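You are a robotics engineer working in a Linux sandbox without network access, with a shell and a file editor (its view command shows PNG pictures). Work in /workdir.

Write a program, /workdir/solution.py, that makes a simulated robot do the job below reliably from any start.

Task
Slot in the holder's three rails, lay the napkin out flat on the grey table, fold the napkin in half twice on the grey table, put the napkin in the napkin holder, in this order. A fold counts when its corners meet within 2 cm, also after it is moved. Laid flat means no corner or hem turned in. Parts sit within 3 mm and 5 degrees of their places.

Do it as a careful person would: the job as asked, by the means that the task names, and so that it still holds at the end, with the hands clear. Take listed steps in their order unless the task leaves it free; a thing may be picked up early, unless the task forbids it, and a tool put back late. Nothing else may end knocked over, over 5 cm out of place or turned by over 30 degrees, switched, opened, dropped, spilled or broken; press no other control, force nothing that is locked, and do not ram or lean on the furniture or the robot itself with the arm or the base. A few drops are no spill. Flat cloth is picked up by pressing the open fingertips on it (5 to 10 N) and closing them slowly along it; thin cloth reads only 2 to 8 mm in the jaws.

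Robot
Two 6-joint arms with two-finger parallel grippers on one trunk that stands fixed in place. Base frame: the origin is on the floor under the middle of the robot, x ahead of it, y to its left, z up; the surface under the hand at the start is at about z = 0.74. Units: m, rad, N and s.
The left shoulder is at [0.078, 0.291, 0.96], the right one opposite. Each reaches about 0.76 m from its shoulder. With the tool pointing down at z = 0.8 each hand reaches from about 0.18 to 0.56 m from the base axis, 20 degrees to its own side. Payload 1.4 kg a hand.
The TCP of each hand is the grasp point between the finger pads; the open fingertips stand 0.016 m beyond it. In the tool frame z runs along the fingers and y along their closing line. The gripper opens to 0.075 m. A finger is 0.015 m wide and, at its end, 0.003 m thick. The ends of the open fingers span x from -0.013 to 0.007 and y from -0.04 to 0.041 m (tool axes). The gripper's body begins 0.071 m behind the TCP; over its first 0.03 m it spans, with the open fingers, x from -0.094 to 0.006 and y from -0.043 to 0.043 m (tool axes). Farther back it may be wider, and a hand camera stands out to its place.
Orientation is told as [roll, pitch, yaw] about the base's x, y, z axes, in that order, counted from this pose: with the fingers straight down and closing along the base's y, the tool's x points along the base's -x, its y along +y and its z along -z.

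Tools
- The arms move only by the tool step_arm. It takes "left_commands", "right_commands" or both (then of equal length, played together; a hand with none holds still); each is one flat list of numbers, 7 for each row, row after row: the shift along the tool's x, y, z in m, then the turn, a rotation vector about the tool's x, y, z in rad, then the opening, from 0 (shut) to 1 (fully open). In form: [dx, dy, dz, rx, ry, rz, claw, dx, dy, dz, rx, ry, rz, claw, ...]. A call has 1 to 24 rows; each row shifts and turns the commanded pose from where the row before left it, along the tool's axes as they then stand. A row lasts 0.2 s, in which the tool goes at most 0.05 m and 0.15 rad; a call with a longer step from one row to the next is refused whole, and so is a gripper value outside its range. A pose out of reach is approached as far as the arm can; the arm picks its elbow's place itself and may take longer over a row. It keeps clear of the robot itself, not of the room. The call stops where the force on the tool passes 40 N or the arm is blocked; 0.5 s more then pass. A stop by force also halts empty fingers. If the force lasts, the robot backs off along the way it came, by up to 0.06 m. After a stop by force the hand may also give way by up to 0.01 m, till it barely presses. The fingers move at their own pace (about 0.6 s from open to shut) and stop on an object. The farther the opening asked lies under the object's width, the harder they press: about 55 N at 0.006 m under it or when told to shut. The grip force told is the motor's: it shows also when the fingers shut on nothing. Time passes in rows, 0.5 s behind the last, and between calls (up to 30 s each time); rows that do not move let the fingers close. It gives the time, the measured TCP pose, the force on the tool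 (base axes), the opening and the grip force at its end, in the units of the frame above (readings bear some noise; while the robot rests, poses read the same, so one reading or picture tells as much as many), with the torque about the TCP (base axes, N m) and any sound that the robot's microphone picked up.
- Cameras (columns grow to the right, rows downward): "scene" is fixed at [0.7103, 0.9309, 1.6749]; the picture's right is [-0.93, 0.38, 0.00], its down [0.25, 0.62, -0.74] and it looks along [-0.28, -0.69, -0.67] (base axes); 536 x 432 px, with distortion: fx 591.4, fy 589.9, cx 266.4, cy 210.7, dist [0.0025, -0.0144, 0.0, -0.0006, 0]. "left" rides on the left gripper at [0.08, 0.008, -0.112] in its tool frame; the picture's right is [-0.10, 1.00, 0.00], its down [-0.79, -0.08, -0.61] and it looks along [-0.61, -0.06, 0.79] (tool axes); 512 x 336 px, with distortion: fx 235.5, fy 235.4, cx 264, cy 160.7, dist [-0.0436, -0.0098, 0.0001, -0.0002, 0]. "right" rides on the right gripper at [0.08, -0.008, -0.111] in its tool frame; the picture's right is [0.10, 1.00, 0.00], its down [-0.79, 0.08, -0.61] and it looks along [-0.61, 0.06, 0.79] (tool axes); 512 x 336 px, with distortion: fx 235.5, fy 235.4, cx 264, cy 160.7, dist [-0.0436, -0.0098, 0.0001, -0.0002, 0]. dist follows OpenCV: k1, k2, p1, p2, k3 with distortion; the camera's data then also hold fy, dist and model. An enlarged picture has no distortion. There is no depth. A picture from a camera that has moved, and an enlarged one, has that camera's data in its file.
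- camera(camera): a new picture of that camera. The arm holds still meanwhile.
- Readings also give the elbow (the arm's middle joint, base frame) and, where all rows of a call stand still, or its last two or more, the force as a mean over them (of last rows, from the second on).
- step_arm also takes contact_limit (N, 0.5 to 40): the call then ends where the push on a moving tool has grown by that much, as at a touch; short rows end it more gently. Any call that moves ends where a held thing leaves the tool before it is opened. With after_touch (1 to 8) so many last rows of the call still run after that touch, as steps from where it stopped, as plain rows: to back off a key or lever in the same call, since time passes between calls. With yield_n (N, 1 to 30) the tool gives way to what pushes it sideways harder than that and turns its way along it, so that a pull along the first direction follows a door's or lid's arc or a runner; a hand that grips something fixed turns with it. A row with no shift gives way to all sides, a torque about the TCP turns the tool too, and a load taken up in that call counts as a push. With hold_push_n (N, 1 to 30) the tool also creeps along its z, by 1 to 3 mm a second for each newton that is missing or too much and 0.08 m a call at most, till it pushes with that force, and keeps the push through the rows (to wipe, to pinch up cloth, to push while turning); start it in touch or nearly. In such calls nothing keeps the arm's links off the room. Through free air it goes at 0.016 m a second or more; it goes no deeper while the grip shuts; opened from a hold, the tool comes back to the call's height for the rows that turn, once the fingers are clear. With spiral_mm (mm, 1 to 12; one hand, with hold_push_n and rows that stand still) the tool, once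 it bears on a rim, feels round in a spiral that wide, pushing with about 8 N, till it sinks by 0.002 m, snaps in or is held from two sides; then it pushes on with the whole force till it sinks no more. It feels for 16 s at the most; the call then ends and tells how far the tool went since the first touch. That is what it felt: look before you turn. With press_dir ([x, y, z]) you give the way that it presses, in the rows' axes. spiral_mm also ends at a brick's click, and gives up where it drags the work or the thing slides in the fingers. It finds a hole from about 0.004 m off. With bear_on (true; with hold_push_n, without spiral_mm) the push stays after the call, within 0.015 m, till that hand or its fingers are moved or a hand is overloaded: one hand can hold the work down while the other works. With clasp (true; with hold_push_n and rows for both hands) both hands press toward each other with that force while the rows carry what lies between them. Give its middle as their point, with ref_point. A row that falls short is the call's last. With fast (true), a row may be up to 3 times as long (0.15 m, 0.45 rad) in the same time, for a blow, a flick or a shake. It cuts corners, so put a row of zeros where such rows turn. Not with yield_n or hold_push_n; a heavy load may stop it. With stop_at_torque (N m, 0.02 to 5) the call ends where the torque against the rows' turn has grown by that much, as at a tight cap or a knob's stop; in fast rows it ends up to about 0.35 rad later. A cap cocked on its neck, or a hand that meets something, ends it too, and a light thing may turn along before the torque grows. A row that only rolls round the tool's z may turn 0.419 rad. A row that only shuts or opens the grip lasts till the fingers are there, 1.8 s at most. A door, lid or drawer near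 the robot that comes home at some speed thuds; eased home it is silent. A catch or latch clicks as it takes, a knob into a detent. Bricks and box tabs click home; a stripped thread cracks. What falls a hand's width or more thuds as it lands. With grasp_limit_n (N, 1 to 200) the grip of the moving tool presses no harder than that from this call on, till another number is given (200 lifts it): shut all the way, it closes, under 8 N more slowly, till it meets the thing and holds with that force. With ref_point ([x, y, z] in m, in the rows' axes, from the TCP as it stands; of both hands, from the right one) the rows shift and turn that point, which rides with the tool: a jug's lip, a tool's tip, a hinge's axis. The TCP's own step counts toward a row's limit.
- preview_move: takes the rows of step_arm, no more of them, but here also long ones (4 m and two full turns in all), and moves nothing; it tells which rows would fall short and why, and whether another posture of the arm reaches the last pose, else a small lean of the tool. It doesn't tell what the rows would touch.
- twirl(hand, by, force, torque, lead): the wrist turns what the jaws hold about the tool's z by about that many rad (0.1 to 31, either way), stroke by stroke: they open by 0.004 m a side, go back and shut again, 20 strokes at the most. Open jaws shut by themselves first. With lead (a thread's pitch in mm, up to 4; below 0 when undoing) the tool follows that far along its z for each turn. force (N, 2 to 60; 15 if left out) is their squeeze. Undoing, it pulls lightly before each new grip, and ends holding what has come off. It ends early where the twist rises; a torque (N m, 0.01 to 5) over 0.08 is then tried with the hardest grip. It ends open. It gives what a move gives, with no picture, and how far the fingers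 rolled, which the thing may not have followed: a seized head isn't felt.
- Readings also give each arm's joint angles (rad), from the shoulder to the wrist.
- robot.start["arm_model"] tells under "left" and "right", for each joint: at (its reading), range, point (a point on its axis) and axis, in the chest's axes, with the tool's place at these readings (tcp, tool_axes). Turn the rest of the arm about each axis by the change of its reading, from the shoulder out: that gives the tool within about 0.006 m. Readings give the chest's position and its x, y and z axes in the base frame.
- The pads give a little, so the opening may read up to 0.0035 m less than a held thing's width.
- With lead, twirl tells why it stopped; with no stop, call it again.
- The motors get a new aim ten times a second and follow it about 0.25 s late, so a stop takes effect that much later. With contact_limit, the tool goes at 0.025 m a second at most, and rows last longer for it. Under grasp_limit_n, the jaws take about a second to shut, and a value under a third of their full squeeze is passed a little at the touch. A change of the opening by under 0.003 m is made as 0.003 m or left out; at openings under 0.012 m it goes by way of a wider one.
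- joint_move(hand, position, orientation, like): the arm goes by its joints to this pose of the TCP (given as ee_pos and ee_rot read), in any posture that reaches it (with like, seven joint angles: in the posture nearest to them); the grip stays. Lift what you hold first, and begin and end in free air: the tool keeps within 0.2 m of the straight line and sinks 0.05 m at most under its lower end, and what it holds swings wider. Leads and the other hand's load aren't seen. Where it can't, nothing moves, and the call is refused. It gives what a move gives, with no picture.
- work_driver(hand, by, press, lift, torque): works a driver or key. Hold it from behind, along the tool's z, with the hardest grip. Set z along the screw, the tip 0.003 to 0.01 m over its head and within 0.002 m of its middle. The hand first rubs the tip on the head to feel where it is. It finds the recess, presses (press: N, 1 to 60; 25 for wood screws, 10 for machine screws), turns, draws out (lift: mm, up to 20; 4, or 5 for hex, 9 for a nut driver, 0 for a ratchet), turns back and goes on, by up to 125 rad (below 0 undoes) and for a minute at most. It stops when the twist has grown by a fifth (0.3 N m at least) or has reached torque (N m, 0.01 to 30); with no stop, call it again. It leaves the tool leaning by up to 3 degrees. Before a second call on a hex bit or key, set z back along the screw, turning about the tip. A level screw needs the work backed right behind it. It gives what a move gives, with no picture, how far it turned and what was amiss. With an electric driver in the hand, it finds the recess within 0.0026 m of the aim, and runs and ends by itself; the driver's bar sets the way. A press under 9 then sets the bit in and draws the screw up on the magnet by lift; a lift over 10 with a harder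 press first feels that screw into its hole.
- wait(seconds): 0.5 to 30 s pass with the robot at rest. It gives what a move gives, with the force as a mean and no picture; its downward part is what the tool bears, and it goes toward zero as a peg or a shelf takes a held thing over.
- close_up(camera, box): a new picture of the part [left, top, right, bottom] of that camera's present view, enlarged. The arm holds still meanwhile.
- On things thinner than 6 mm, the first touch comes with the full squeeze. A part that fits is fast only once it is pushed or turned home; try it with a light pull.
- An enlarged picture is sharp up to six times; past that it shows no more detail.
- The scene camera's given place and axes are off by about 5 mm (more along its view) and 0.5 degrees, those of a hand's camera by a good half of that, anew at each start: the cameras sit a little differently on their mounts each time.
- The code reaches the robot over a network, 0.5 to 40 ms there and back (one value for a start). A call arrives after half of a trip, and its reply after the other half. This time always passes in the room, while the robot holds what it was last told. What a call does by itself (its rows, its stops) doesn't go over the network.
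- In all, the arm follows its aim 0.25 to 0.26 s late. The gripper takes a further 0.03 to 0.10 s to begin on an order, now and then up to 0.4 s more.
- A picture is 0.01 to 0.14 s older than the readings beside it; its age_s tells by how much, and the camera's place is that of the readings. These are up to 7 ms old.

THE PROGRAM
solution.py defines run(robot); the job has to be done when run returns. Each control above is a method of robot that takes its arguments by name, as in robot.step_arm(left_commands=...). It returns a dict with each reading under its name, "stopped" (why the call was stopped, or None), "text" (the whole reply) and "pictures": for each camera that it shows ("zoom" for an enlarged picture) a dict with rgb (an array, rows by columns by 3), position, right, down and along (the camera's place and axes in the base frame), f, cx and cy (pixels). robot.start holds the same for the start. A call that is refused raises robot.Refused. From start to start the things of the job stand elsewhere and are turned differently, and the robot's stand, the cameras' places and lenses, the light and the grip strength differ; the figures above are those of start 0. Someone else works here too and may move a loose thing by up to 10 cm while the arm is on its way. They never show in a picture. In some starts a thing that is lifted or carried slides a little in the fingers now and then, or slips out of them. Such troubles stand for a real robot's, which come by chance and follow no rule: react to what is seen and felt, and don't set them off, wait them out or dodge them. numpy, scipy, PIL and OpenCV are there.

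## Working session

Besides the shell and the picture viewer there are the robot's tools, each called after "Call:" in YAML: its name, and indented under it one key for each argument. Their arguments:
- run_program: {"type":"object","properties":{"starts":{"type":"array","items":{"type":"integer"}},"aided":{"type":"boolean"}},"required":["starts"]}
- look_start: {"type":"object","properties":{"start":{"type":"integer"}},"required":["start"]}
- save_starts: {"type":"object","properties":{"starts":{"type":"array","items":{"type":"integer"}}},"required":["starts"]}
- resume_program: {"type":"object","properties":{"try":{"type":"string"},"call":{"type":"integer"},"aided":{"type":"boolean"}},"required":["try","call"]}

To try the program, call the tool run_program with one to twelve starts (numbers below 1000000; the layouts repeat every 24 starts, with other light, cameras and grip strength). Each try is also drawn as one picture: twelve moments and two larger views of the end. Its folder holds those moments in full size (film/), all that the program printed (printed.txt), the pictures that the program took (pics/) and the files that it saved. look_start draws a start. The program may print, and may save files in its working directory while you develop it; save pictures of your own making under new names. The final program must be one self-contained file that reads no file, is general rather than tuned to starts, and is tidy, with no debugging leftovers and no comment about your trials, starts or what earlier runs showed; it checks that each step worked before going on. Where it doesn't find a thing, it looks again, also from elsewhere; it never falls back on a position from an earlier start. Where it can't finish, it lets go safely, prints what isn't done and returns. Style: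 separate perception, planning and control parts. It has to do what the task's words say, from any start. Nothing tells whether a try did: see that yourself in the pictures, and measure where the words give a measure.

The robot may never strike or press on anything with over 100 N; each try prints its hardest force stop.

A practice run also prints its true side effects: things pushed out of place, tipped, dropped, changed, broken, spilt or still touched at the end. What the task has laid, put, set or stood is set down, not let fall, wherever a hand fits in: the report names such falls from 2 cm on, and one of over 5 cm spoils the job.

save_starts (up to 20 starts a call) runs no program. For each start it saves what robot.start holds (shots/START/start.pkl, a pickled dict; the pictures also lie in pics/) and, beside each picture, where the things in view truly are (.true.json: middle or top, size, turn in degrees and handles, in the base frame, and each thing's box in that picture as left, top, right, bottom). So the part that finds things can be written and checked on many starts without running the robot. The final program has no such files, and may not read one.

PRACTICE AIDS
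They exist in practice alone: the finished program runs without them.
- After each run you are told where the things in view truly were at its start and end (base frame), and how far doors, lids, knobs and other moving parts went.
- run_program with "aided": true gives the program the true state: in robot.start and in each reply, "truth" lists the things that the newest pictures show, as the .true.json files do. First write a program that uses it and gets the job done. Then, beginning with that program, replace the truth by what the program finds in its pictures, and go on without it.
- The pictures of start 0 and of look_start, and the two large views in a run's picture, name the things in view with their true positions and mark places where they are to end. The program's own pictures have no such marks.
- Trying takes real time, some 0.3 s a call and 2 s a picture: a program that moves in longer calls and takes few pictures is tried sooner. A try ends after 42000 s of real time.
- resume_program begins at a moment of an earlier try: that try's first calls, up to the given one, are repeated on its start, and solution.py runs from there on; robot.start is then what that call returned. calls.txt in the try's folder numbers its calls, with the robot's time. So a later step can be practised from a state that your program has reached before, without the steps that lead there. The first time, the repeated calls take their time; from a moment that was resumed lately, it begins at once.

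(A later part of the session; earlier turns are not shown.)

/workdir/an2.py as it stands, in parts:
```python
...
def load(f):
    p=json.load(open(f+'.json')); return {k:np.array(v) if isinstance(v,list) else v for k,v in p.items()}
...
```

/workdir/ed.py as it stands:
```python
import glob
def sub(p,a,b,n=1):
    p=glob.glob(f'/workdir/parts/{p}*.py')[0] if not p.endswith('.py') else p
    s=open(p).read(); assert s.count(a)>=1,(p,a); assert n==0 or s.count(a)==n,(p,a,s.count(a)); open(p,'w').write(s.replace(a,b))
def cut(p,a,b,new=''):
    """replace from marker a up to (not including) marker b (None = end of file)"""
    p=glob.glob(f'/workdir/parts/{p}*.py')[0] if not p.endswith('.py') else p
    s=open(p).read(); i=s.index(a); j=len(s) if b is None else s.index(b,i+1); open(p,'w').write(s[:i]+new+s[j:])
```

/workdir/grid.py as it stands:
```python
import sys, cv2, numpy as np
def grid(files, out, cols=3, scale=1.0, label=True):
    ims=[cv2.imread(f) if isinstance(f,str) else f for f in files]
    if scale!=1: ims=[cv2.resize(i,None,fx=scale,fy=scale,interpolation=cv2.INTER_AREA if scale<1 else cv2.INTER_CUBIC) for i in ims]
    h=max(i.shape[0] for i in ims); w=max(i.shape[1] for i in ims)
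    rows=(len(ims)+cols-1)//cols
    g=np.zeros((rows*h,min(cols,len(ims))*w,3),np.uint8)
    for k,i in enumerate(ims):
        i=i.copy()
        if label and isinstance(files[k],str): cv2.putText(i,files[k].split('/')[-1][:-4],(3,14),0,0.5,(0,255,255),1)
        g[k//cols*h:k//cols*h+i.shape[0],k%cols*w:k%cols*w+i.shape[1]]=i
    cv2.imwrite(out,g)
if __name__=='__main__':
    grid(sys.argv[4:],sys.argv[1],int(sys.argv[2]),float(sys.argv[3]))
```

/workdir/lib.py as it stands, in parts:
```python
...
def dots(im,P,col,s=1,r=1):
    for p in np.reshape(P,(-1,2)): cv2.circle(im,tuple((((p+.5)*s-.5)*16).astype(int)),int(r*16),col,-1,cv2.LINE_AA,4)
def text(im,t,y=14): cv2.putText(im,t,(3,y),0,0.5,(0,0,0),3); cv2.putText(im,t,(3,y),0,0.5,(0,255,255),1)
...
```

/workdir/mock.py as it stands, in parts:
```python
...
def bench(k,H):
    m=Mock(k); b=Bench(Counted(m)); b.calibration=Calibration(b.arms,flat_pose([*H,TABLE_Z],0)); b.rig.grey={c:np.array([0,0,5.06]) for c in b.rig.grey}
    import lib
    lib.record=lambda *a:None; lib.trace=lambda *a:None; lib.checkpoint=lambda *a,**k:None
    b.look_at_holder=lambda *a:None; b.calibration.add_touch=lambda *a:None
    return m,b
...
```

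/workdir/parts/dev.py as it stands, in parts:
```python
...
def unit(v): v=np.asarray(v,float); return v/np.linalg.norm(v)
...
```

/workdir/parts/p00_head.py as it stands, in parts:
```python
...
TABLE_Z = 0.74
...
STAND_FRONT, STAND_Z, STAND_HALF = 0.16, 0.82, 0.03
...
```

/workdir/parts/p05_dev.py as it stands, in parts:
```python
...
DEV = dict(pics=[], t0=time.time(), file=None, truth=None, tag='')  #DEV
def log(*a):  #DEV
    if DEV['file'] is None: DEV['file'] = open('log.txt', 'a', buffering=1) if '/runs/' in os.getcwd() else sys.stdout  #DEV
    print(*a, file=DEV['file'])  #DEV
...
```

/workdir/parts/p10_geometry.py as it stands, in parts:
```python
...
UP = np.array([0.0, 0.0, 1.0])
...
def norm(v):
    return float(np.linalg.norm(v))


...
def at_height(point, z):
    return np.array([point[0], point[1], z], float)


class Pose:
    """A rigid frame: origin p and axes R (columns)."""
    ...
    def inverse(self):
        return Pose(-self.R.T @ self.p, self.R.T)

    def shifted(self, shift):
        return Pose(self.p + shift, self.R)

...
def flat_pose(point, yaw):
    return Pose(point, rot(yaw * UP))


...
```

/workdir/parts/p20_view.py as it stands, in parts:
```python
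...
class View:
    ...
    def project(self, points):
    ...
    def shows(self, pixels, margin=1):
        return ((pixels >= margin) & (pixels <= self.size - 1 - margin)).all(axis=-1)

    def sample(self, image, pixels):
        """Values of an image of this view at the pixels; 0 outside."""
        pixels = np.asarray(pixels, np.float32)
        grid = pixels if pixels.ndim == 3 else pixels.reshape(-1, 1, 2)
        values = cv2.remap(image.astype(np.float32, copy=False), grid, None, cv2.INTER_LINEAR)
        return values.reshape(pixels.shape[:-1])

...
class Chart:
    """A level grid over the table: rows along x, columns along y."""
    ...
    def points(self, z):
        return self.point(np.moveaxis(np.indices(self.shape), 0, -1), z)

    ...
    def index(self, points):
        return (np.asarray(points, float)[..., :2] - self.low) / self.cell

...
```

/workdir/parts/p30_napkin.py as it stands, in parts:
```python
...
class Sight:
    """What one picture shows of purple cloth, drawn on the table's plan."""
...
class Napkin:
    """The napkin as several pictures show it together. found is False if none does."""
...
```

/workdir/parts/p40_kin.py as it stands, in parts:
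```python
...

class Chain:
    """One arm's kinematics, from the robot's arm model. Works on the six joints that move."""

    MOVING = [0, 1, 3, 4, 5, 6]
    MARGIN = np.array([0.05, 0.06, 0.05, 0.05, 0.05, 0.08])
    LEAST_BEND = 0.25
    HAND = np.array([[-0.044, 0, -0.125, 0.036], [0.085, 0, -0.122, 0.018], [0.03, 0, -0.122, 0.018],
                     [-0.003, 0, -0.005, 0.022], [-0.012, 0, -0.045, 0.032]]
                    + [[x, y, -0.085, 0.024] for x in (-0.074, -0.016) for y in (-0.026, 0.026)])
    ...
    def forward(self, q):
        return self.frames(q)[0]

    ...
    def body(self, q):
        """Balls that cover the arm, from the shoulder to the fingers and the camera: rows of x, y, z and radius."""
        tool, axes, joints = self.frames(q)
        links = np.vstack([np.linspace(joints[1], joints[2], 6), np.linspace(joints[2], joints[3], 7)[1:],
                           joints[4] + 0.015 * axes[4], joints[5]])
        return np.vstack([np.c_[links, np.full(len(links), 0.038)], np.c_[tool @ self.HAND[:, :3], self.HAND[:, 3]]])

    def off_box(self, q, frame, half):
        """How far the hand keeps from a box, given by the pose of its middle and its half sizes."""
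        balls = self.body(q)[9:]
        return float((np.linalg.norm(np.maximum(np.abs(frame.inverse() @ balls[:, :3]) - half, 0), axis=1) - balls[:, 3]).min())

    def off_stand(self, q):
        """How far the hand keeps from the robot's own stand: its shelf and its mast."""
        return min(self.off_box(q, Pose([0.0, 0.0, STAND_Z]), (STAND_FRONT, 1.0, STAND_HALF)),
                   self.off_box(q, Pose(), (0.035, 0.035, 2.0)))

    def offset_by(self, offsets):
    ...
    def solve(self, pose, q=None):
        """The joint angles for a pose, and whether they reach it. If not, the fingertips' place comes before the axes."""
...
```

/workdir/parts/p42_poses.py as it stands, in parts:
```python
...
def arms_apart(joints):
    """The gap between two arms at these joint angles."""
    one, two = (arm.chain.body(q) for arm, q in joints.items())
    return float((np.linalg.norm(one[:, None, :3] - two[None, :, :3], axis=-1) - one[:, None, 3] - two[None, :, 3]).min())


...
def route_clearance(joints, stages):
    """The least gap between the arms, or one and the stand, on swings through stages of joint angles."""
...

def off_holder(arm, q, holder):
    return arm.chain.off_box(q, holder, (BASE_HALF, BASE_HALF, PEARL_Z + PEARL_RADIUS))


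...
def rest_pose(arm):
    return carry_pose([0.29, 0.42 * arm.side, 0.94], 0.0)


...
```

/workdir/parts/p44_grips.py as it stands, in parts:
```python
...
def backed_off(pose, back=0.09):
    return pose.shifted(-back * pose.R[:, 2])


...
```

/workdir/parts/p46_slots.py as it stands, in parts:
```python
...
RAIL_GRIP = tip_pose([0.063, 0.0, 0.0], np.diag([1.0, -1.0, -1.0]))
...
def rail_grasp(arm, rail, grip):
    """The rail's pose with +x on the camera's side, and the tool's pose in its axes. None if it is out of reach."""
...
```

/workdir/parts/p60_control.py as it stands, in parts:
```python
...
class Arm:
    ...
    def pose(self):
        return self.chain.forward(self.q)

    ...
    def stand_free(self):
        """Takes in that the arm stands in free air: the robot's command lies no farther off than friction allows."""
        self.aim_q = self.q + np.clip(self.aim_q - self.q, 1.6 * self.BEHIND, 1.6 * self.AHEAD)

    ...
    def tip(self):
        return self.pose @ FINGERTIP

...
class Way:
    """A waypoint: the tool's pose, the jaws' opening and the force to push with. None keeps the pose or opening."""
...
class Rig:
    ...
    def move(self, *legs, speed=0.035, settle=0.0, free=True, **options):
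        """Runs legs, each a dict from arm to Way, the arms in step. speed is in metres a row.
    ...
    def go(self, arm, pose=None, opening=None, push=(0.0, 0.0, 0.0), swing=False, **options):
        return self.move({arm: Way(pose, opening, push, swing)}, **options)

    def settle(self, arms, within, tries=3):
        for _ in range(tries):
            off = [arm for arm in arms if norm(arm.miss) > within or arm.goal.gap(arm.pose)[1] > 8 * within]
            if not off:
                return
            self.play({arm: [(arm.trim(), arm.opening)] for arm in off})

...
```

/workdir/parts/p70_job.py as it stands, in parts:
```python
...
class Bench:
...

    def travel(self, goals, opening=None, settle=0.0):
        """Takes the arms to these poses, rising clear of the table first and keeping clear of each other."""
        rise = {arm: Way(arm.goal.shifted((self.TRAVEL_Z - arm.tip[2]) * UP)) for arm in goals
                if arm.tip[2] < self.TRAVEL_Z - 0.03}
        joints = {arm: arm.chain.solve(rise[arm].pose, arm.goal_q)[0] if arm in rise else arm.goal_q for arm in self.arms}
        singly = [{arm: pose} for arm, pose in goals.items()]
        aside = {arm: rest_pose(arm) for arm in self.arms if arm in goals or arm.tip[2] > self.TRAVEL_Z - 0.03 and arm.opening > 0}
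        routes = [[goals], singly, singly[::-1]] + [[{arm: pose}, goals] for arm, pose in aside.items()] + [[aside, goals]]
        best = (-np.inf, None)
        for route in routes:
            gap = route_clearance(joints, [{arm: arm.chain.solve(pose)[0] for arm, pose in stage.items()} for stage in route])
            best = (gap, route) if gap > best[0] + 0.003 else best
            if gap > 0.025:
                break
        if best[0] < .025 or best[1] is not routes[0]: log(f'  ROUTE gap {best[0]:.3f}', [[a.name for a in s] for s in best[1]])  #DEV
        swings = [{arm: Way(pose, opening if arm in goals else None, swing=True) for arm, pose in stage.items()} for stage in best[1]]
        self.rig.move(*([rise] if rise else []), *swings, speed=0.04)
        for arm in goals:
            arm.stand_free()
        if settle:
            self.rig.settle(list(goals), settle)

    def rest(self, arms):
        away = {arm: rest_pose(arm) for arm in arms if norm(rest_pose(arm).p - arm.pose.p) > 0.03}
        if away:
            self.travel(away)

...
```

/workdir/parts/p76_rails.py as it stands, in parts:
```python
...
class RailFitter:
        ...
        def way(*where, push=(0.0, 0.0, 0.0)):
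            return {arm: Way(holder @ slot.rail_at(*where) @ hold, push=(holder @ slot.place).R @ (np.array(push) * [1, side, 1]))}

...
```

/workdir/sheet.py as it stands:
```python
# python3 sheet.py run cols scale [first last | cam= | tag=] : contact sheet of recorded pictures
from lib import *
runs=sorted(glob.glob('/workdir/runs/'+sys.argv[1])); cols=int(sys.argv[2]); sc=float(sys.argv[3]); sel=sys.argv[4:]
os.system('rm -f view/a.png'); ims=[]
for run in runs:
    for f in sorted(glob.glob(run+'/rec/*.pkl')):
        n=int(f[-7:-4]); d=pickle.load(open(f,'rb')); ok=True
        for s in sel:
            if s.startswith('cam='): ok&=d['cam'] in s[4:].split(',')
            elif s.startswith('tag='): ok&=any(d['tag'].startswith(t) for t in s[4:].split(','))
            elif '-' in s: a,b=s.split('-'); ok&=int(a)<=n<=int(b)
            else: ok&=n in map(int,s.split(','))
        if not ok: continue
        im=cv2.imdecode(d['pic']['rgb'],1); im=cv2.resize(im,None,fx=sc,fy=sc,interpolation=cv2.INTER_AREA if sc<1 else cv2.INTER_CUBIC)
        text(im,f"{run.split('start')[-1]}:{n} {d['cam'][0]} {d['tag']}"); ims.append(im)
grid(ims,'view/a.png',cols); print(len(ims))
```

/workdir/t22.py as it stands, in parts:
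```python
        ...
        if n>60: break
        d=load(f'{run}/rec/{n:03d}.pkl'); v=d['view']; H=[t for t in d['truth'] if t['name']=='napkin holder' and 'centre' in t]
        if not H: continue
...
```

```bash
cd /workdir && python3 - <<'EOF'
from ed import *
sub('p40','''        """How far the hand keeps from the robot's own stand: its shelf and its mast."""
        return min(self.off_box(q, Pose([0.0, 0.0, STAND_Z]), (STAND_FRONT, 1.0, STAND_HALF)),
                   self.off_box(q, Pose(), (0.035, 0.035, 2.0)))
''','''        """How far the hand keeps from the robot's stand, its shelf and its mast, and from its own upper arm."""
        balls = self.body(q)
        return min(off_box(balls[9:], Pose([0.0, 0.0, STAND_Z]), (STAND_FRONT, 1.0, STAND_HALF)),
                   off_box(balls[9:], Pose(), (0.035, 0.035, 2.0)), balls_apart(balls[:5], balls[14:]) - 0.008)
''')
cut('p40','    def off_box(self','    def off_stand')
sub('p40','class Chain:','''def balls_apart(one, two):
    """The gap between two sets of balls, each with rows of x, y, z and radius."""
    return float((np.linalg.norm(one[:, None, :3] - two[None, :, :3], axis=-1) - one[:, None, 3] - two[None, :, 3]).min())


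def off_box(balls, frame, half):
    """How far balls keep from a box, given by the pose of its middle and its half sizes."""
    return float((np.linalg.norm(np.maximum(np.abs(frame.inverse() @ balls[:, :3]) - half, 0), axis=1) - balls[:, 3]).min())


class Chain:''')
sub('p42','''    one, two = (arm.chain.body(q) for arm, q in joints.items())
    return float((np.linalg.norm(one[:, None, :3] - two[None, :, :3], axis=-1) - one[:, None, 3] - two[None, :, 3]).min())
''','''    return balls_apart(*(arm.chain.body(q) for arm, q in joints.items()))
''')
sub('p42','arm.chain.off_box(q, holder,','off_box(arm.chain.body(q)[9:], holder,')
cut('p70','    def travel(self','    def rest(','''    def travel(self, goals, opening=None, settle=0.0):
        """Takes the arms to these poses, rising clear of the table first. An arm that gets stuck draws off and tries again."""
        for _ in range(3):
            rise = {arm: Way(arm.goal.shifted((self.TRAVEL_Z - arm.tip[2]) * UP)) for arm in goals
                    if arm.tip[2] < self.TRAVEL_Z - 0.03}
            joints = {arm: arm.chain.solve(rise[arm].pose, arm.goal_q)[0] if arm in rise else arm.goal_q for arm in self.arms}
            idle = [arm for arm in self.arms if arm.tip[2] > self.TRAVEL_Z - 0.03 and arm.opening > 0]
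            swings = [{arm: Way(pose, opening if arm in goals else None, swing=True) for arm, pose in stage.items()}
                      for stage in plan_route(joints, goals, idle)]
            done = self.rig.move(*([rise] if rise else []), *swings, speed=0.04, free=False)
            if done or all(arm.pose.gap(pose)[0] < 0.03 and arm.pose.gap(pose)[1] < 0.2 for arm, pose in goals.items()):
                break
            log('  STUCK')  #DEV
            for arm in goals:
                room = at_height([0.36, 0.25 * arm.side], max(arm.tip[2], self.TRAVEL_Z))
                self.rig.go(arm, arm.goal.shifted(0.06 * unit(room - arm.tip)), free=False)
        for arm in goals:
            arm.stand_free()
        if settle:
            self.rig.settle(list(goals), settle)

''')
sub('p42','def off_holder','''def plan_route(joints, goals, idle):
    """Stages of poses that take the arms from these joint angles to their goals, clear of the robot. Idle arms may make way."""
    singly = [{arm: pose} for arm, pose in goals.items()]
    aside = {arm: rest_pose(arm) for arm in joints if arm in goals or arm in idle}
    halfway = {arm: arm.chain.forward((joints[arm] + arm.chain.solve(pose)[0]) / 2) for arm, pose in goals.items()}
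    routes = [[goals], singly, singly[::-1]]
    routes += [[{arm: pose.shifted([out, 0.0, 0.0]) for arm, pose in halfway.items()}, goals] for out in (0.05, 0.1)]
    routes += [[{arm: pose}, goals] for arm, pose in aside.items()] + [[aside, goals]]
    best = (-np.inf, None)
    for route in routes:
        gap = route_clearance(joints, [{arm: arm.chain.solve(pose)[0] for arm, pose in stage.items()} for stage in route])
        best = (gap, route) if gap > best[0] + 0.003 else best
        if gap > 0.025:
            break
    if best[0] < .025 or best[1] is not routes[0]: log(f'  ROUTE gap {best[0]:.3f}', [i for i, r in enumerate(routes) if r is best[1]], [[a.name for a in s] for s in best[1]])  #DEV
    return best[1]


def off_holder''')
EOF
grep -n "off_box" parts/*; cat > t24.py <<'EOF'
from mock import *
m,b=bench(14,(.49,.305)); d=load('runs/039_start62/rec/034.pkl'); arm=b.rig.left; b.rest(b.arms); b.travel({arm:d['pose']['left']})
rail=flat_pose([.231,.335,TABLE_Z+.012],np.radians(-82)); r,g=rail_grasp(arm,rail,RAIL_GRIP); m.minstand=1
b.travel({arm:backed_off(r@g,.08)}); print(m.minstand)
EOF
python3 t24.py
```

```text
parts/p40_kin.py:12:def off_box(balls, frame, half):
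parts/p40_kin.py:65:        return min(off_box(balls[9:], Pose([0.0, 0.0, STAND_Z]), (STAND_FRONT, 1.0, STAND_HALF)),
parts/p40_kin.py:66:                   off_box(balls[9:], Pose(), (0.035, 0.035, 2.0)), balls_apart(balls[:5], balls[14:]) - 0.008)
parts/p42_poses.py:56:    return off_box(arm.chain.body(q)[9:], holder, (BASE_HALF, BASE_HALF, PEARL_Z + PEARL_RADIUS))
  cal chi 0.0 err [0. 0. 0.]
  cal chi 0.0 err [0. 0. 0.]
  ROUTE gap 0.033 [3] [['left'], ['left']]
0.019265405715830717
```

```bash
cd /workdir && cat zc.py; cat st.py; python3 st.py '039_*' | cut -c1-700; python3 zc.py '039_start[349][0235]' z-check 10 0.0031
```

```text
# python3 zc.py runglobs tag cols cell [rounds a-b]: scene zooms drawn on the table plan, with true corners
from lib import *
os.system('rm -f view/a.png'); ims=[]; cols=int(sys.argv[3]); cell=float(sys.argv[4]); R=float(sys.argv[6]) if len(sys.argv)>6 else .22
for run in sorted(sum([glob.glob('runs/'+g) for g in sys.argv[1].split(',')],[])):
    fs=[f for f in sorted(glob.glob(run+'/rec/*.pkl')) if any(pickle.load(open(f,'rb'))['tag'].startswith(t) for t in sys.argv[2].split(','))]
    for k,f in eval(f'list(enumerate(fs))[{sys.argv[5] if len(sys.argv)>5 else ":"}]'):
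        d=load(f); v=d['view']; T=[t for t in (d['truth'] or []) if t['name']=='napkin']; n=Napkin([Sight(v)]) if not T else None
        c=np.array(T[0]['centre']) if T else n.centre if n.found else v.on_level(v.size/2,TABLE_Z); ch=Chart(c-R,c+R,cell); px=v.project(ch.points(TABLE_Z+.001))
        im=np.dstack([v.sample(v.rgb[...,j],px) for j in (2,1,0)]); im=np.clip(im*(165/np.exp(v.grey[2])),0,255).astype(np.uint8)
        if T:
            for p in np.array(T[0]['own_corners']): dots(im,ch.index(v.on_level(v.project(p),TABLE_Z))[::-1],(0,255,0),1,1.6)
        im=im[::-1,::-1].copy(); text(im,f"{run.split('start')[-1]}:{k} {T[0]['lies_open'] if T else ''}"); ims.append(im)
grid(ims,'view/a.png',cols); print(len(ims))
import sys,glob,re
for d in sorted(glob.glob('runs/'+sys.argv[1])):
    out=[]; real=''
    for l in open(d+'/log.txt'):
        if l.startswith('    t='): real=l.split()[1][5:]
        elif l.startswith('NAPKIN check'): out.append(f'\n  [{real}] '+l.split()[1][5:]+'L '+re.search(r'open (\S+)',l)[1]+' '+re.sub(r'[. ]+',',',l.split('sides [')[1].strip()[:-2].strip()))
        elif l.startswith('GRIPS'): out.append(' G'+'/'.join(str(x[1]) for x in eval(l[5:l.rindex(']')+1]))+' '+l.split()[-1])
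        elif l.startswith('HANG'): out.append(' s'+l.split()[2][2:])
        elif l.startswith('  widths {'): out.append(' w'+'/'.join(f'{v*1000:.1f}' for v in eval(l[8:l.index('}')+1]).values()))
        elif l.startswith(('TOW','SHORT','TAKE','FIX','TIDY')): out.append(' '+l.split()[0])
        elif l.startswith(('FOLD1','FOLD2','PUT','DONE','HALT','FOLD no','ERROR','watchdog')): out.append(' '+re.sub(r'\.? +',' ',l.strip())[:60])
        elif 'TEXT' in l and 'left the tool' not in l: out.append(' !'+('body' if 'body' in l else 'other' if 'other arm' in l else 'blocked' if 'blocked' in l else 'force' if 'force' in l else 'sound' if 'sound' in l or 'thud' in l else 'joint'))
    print(d[5:],''.join(out),f'[{real}]')
039_start25  HALT the rails are not all slotted in [525]
039_start30 
  [249] 1L 0.32 146,77,118,239 G1.7/0.9 away w2.4/2.1 s283
  [329] 1L 0.84 234,332,245,301 G3.1/0.7 away w1.8/1.8 s308
  [425] 1L 0.9 255,333,265,311 G3.5/2.1 away w2.1/2.1 s292
  [498] 1L 0.84 238,333,257,314 G1.7/0.9 finish w2.1/1.8 s298
  [603] 1L 0.79 228,320,311,302 G1.9/1.9 away w1.8/2.4 s293
  [694] 1L 0.72 147,320,177,318 G2.1/1.1 finish w1.8/1.8 s297
  [785] 1L 0.76 216,306,270,316 G1.3/1.1 away w1.8/2.1 s292
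  [842] 1L 0.92 307,314,323,315 G4.5/0.8 away w2.1/2.1 s306
  [934] 1L 0.83 228,331,256,322 G1.5/0.9 finish w1.8/1.8 s301
  [1061] 1L 0.82 255,325,279,319 G2.8/0.8 away w1.8/1.8 s308 HALT the napkin is not laid out flat [1138]
039_start33 
  [186] 1L 0.35 149,89,107,201 G3.4/4.5 away w2.2/2.2 s248
  [279] 1L 0.48 185,234,331,265 G0.9/2.8 away w2.0/1.7 s253
  [355] 1L 0.76 310,239,299,257 G0.6/1.3 finish w1.7/2.0 s287
  [436] 1L 0.81 324,270,324,261 G0.7/1.3 away w2.0/1.7 s307
  [505] 1L 0.92 330,331,320,304 G0.8/1.2 finish w2.0/2.0 s294
  [603] 1L 0.81 318,266,329,270 G1.4/1.0 away w1.7/1.7 s308
  [660] 1L 0.9 327,325,321,294 G0.7/1.2 finish w2.0/2.0 s296
  [749] 1L 0.82 329,266,333,270 G1.1/1.0 away w1.7/2.0 s315
  [804] 1L 0.9 330,305,313,313 G1.0/1.0 finish w2.2/2.0 s296
  [907] 1L 0.73 325,235,332,228 G1.2/1.1 away w2.2/2.0 s319 HALT the napkin is not laid out flat [976]
039_start40 
  [181] 1L 0.36 142,73,166,258 G2.7/1.3 away w3.4/2.0 s288
  [308] 1L 0.58 274,90,256,326 G0.8/1.5 away w1.8/2.2 s275
  [375] 1L 0.8 261,328,234,324 G1.5/0.7 finish w2.0/2.0 s283
  [469] 1L 0.81 270,328,269,330 G0.9/0.8 away w1.7/2.1 s317
  [523] 1L 0.92 321,329,323,317 G1.0/0.7 finish w2.0/2.1 s291
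  [638] 1L 0.82 266,331,270,333 G0.9/1.0 away w1.8/2.0 s311
  [695] 1L 0.93 294,330,330,326 G1.0/0.9 finish w2.0/1.7 s299
  [797] 1L 0.8 269,332,269,331 G1.2/0.7 away w1.7/2.0 s320
  [854] 1L 0.92 294,330,327,323 G1.0/1.0 finish w2.0/1.8 s298
  [972] 1L 0.86 233,328,324,317 G2.8/1.0 away w2.0/1.8 s293 HALT the napkin is not laid out flat [1060]
039_start45 
  [186] 1L 0.34 137,45,185,259 G1.4/1.0 away w0.0/2.0 w2.0 s282
  [293] 1L 0.8 190,334,284,293 G1.9/0.8 finish w2.2/2.0 s284
  [414] 1L 0.79 263,326,269,327 G0.6/1.2 away w2.2/2.2 s311
  [482] 1L 0.91 326,334,312,314 G0.7/0.8 finish w2.2/2.2 s294
  [617] 1L 0.82 336,328,204,329 G0.7/0.9 away w2.0/2.5 s294
  [692] 1L 0.71 236,321,194,335 G0.8/2.6 away w1.6/2.0 s316
  [754] 1L 0.84 227,334,260,330 G1.1/1.0 finish w2.0/2.0 s302
  [847] 1L 0.91 337,337,273,334 G1.0/2.0 away w1.8/2.5 s300
  [911] 1L 0.63 125,329,128,328 G0.9/2.0 finish w1.8/2.0 s313
  [1010] 1L 0.77 264,329,194,333 G1.0/0.9 away w2.0/3.1 s295 HALT the napkin is not laid out flat [1097]
039_start50 
  [182] 1L 0.32 139,57,162,246 G1.2/3.1 away w1.8/2.0 s203
  [239] 1L 0.8 247,253,277,243 G0.9/2.7 away w2.0/2.0 s258
  [305] 1L 0.85 244,314,243,315 G1.8/2.3 away w2.0/2.7 s278
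  [381] 1L 0.77 211,331,194,314 G1.7/1.7 away w2.2/2.2 s299
  [475] 1L 0.75 186,313,195,328 G1.3/1.9 finish w2.0/0.0 w8.8 s297
  [595] 1L 0.64 186,322,184,336 G1.3/2.1 away w1.8/1.8 s311
  [657] 1L 0.84 310,318,265,328 G1.6/1.9 finish w2.0/2.0 s294
  [778] 1L 0.76 267,333,153,325 G1.6/1.9 away w1.8/2.0 s293
  [849] 1L 0.74 243,335,178,323 G0.7/1.6 finish w1.8/2.0 s296
  [947] 1L 0.75 265,316,236,329 G1.9/2.0 away w1.8/2.0 s298 HALT the napkin is not laid out flat [1014]
039_start58  !body !body HALT a rail was not found [327]
039_start62  !body !body !body !body !body !body !body !body !body !body !body !body !body !body !body !body !body !body !body !body !body !body !body !body !body !body !body !body !body !body !body !body !body !body !body !body !body !body !body !body !body !body !body !body !body !body !body !body !body !body !body !body !body !body !body !body !body !body !body !body !body !body !body !body !body !body !body !body !body !body !body !body HALT the rails are not all slotted in [378]
039_start67 
  [183] 1L 0.33 142,77,115,243 G1.9/0.8 away w2.0/2.0 s323
  [282] 1L 0.38 179,180,267,266 G3.5/4.5 away w3.1/2.3 s256
  [394] 1L 0.36 206,198,260,254 G4.5/4.5 away TAKE
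  [407] 1L 0.36 206,198,260,254 G3.5/4.5 away w2.7/2.3 s241
  [538] 1L 0.35 182,177,292,264 G4.5/4.5 away w2.7/2.0 s156
  [626] 1L 0.38 215,198,265,310 G2.2 away w2.3 TOW
  [681] 1L 0.29 292,290,139,119 G3.0/2.8 away w2.7/2.3 s149
  [762] 1L 0.21 211,161,134,189 G3.0/4.5 away w3.1/2.3 s186
  [867] 1L 0.42 117,220,265,182 G2.7/0.8 away w2.0/2.0 s141
  [937] 1L 0.41 226,142,227,108 G2.5/2.2 away !other w2.0/2.0 !other s218 HALT the napkin is not laid out flat [1049]
039_start72 
  [271] 1L 0.37 147,85,128,212 G3.3/1.2 away w2.5/2.0 s199
  [370] 1L 0.43 193,108,209,282 G4.5/2.9 away w2.0/2.0 s266
  [444] 1L 0.65 264,282,173,311 G1.6/1.3 away w2.3/2.2 !other s244
  [517] 1L 0.63 266,266,231,173 G2.5/1.1 away w3.1/2.0 s226
  [584] 1L 0.67 277,272,208,212 G2.2/1.1 finish w2.2/2.0 s271
  [697] 1L 0.72 273,319,222,233 G2.0/1.0 away w2.7/2.0 s270
  [764] 1L 0.6 257,256,190,134 G3.0/2.4 away w3.1/2.2 s205
  [840] 1L 0.67 272,205,190,254 G2.0/1.3 finish w2.0/2.0 s255
  [956] 1L 0.65 283,189,325,250 G3.1/0.9 away w2.0/1.8 s303
  [1030] 1L 0.83 305,285,323,286 G2.2/0.9 away w0.0/2.0 w0.0 w2.0 s293 HALT the napkin is not laid out flat [1176]
039_start79 
  [187] 1L 0.34 155,82,145,220 G1.3/1.5 finish w1.9/1.9 s283
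  [278] 1L 0.83 261,326,270,319 G1.2/1.4 away w2.4/1.9 s288
  [340] 1L 0.71 168,332,182,303 G2.1/0.6 finish w1.9/0.0 w0.0 w1.9 s283
  [500] 1L 0.82 264,329,257,328 G1.2/1.3 away w1.6/1.9 s308
  [551] 1L 0.93 311,332,307,323 G0.8/1.2 finish w1.9/1.9 s299
  [667] 1L 0.8 257,330,255,330 G0.8/1.6 away w1.9/1.6 s297
  [716] 1L 0.95 316,333,319,320 G0.8/1.0 finish w1.9/1.9 s295
  [798] 1L 0.86 267,322,331,317 G1.1/1.3 away w2.7/2.2 s288
  [890] 1L 0.71 157,322,220,331 G1.5/1.2 away w3.2/3.5 s284
  [983] 1L 0.75 189,321,213,332 G1.4/1.5 finish w1.9/1.9 s301 HALT the napkin is not laid out flat [1079]
039_start92 
  [188] 1L 0.35 163,83,170,238 G1.4/2.3 away w7.6/3.0 s307
  [285] 1L 0.53 125,333,230,294 G0.9/0.7 finish w1.8/2.3 s283 !blocked !joint !blocked !joint !joint !joint !joint !joint
  [399] 1L 0.67 130,306,219,328 G4.5/1.3 away w1.8/2.3 s354
  [486] 1L 0.55 125,326,178,328 G1.4/1.1 finish w1.8/1.8 s288
  [573] 1L 0.99 332,332,329,327 w2.1/1.8
  [655] 2L 0.51 4,335,13,332 FOLD1 xy gaps [ 4 4 330 332 334 336.] FOLD no plan [657]
46
```

View /workdir/view/a.png

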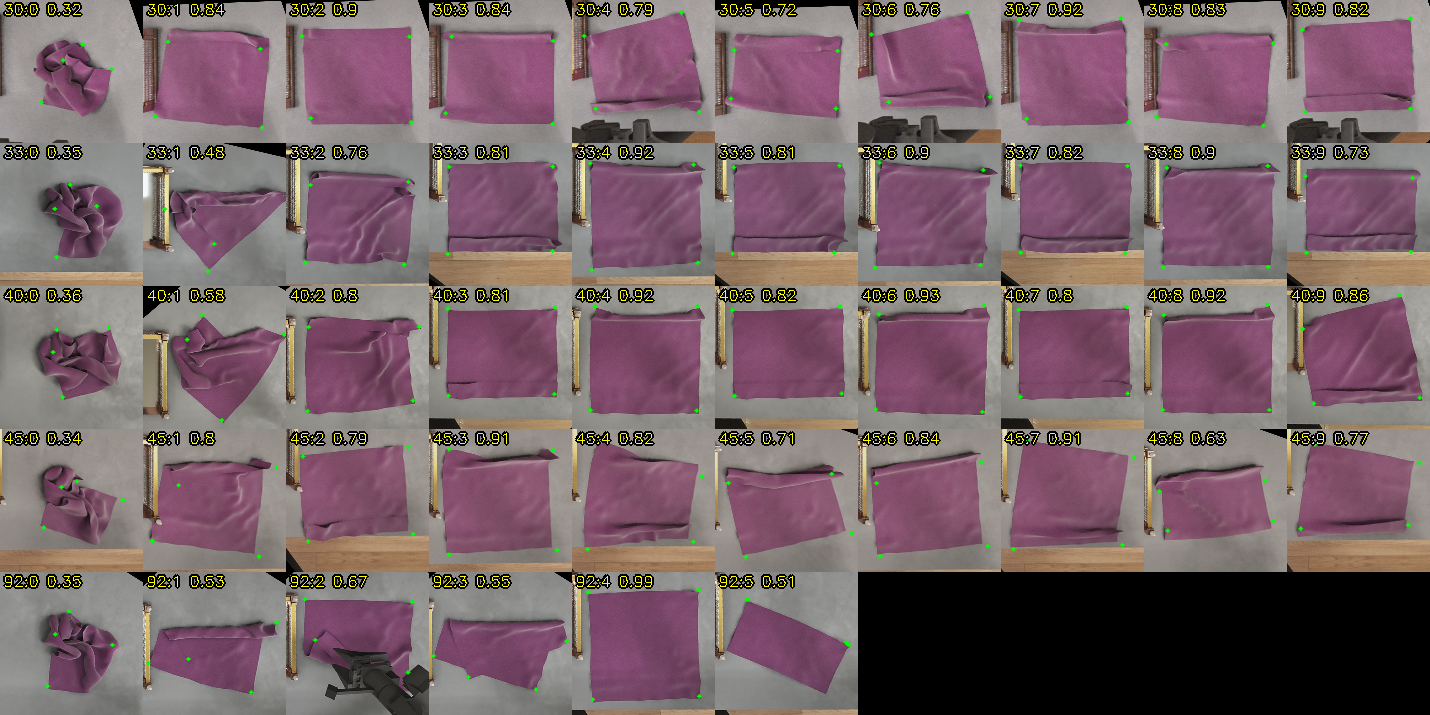

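```bash
cd /workdir; grep "pic " runs/039_start40/log.txt | sed -n 68,92p | tr -s ' \n' ' '
```

```text
--
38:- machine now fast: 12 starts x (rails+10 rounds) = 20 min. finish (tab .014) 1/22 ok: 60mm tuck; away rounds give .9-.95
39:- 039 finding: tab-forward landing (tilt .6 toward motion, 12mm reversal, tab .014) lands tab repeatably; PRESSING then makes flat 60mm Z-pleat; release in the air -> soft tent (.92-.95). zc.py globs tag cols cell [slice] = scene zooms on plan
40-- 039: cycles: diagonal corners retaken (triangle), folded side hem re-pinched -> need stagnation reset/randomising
 pic 67 left land1 pic 68 right land1 pic 69 scene z-land2 pic 70 left land2 pic 71 right land2 pic 72 left smoothed pic 73 right smoothed pic 74 scene z-check pic 75 left survey3 pic 76 right survey3 pic 77 left hover pic 78 right hover pic 79 scene z-hang pic 80 scene z-check pic 81 left survey4 pic 82 right survey4 pic 83 left hover pic 84 right hover pic 85 left shut pic 86 right shut pic 87 scene z-hang pic 88 scene z-land0 pic 89 left land0 pic 90 right land0 pic 91 scene z-land1 
```

```bash
cd /workdir && python3 sheet.py 039_start40 3 0.95 85-99
```

```text
15
```

View /workdir/view/a.png

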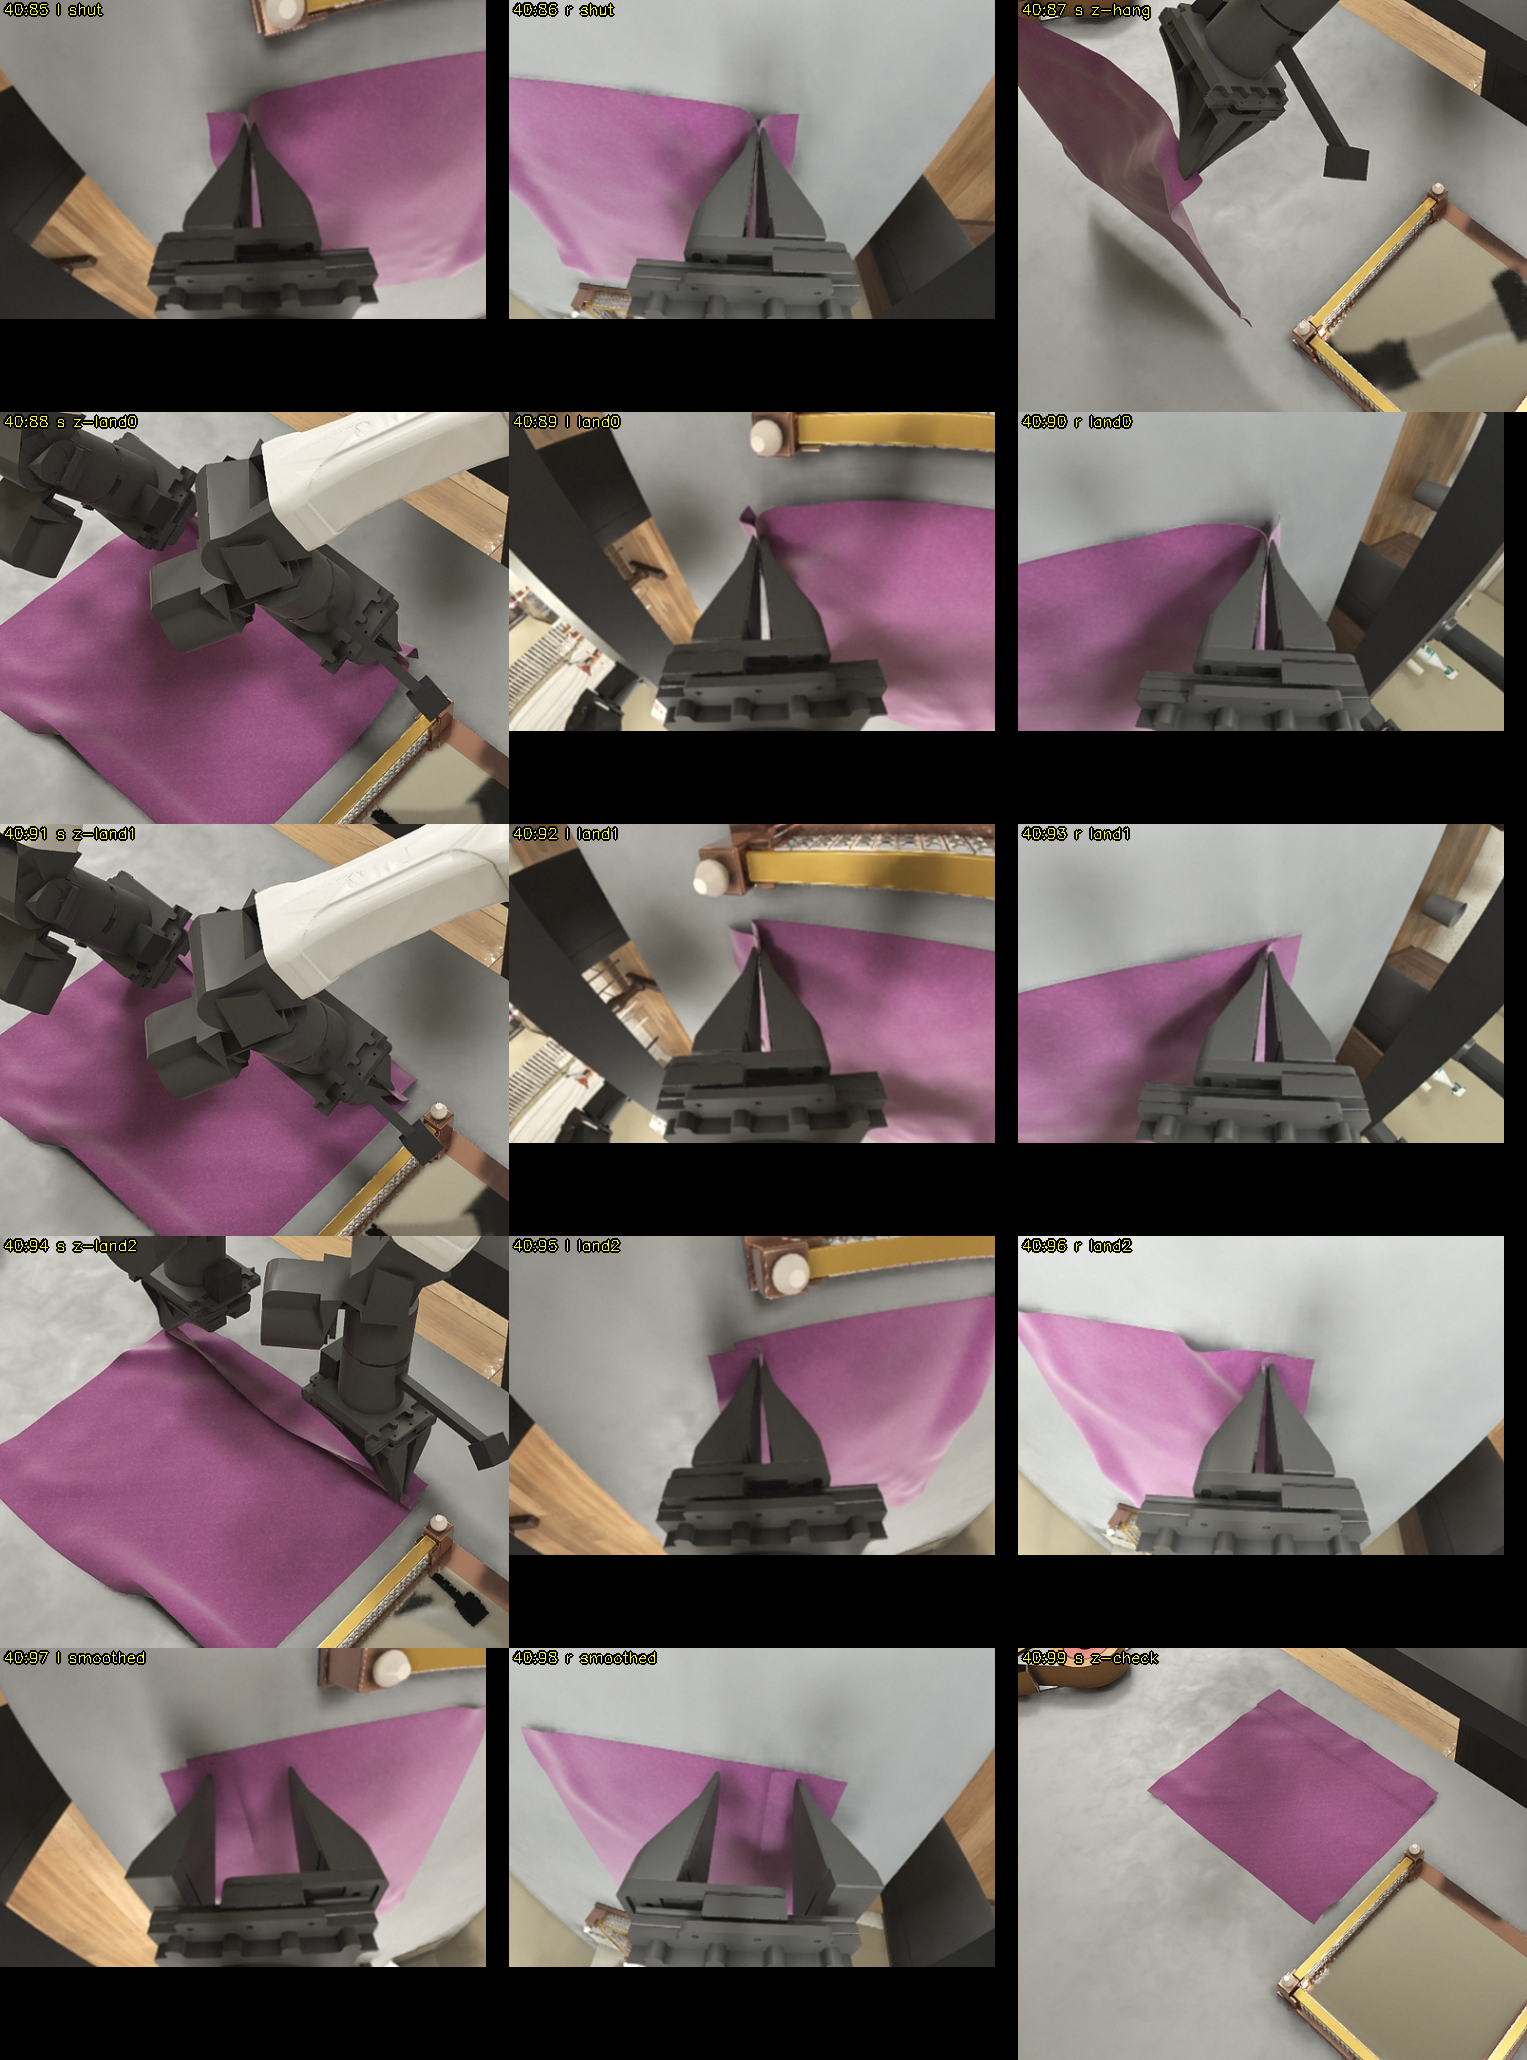

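```bash
cd /workdir; cat > gr.py <<'EOF'
# python3 gr.py runglobs cols cell [slice]: survey mosaics with true corners (green), chosen tips (L red, R blue)
from lib import *
import re
os.system('rm -f view/a.png'); ims=[]; cols=int(sys.argv[2]); cell=float(sys.argv[3]); R=.21
for run in sorted(sum([glob.glob('runs/'+g) for g in sys.argv[1].split(',')],[])):
    rounds=[]; pics=[]; tag=None
    for l in open(run+'/log.txt'):
        m=re.match(r'  pic (\d+) \w+ (survey\w*)',l)
        if m: pics=(pics if m[2]==tag else [])+[int(m[1])]; tag=m[2]
        if l.startswith('GRIPS'): rounds.append([pics,eval(l[5:l.rindex(']')+1]),l.split()[-1][0]]); tag=None
        if l.startswith('HANG'): rounds[-1][2]+=' '+l.split()[2][2:]
    for k,(pics,G,how) in eval(f'list(enumerate(rounds))[{sys.argv[4] if len(sys.argv)>4 else ":"}]'):
        ds=[load(f'{run}/rec/{n:03d}.pkl') for n in pics]; T=[t for d in ds for t in (d['truth'] or []) if t['name']=='napkin']
        c=np.array(T[0]['centre']) if T else Napkin([Sight(d['view']) for d in ds]).centre; ch=Chart(c-R,c+R,cell); P=ch.points(TABLE_Z+.001); best=np.full(ch.shape,9.); im=np.zeros((*ch.shape,3),np.uint8)
        for d in ds:
            v=d['view']; px=v.project(P); dist=np.where(v.shows(px,2)&(v.sample(v.fingers,px)==0),np.linalg.norm(P-v.pose.p,axis=-1),9)
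            a=np.clip(np.dstack([v.sample(v.rgb[...,j],px) for j in (2,1,0)])*(175/np.exp(v.grey[2])),0,255).astype(np.uint8); im[dist<best]=a[dist<best]; best=np.minimum(best,dist)
        if T: dots(im,ch.index(np.array(T[0]['own_corners']))[:,::-1],(0,255,0),1,1.8)
        for g,col in zip(G,((0,0,255),(255,80,0))): cv2.circle(im,tuple(ch.index(g[0])[::-1].astype(int).tolist()),6,col,1,cv2.LINE_AA)
        im=im[::-1,::-1].copy(); text(im,f"{run.split('start')[-1]}:{k} {T[0]['lies_open'] if T else ''}"); text(im,'/'.join(str(g[1]) for g in G)+' '+how,im.shape[0]-5); ims.append(im)
grid(ims,'view/a.png',cols); print(len(ims))
EOF
python3 gr.py '039_start67,039_start72,039_start50' 8 0.0022
```

```text
30
```

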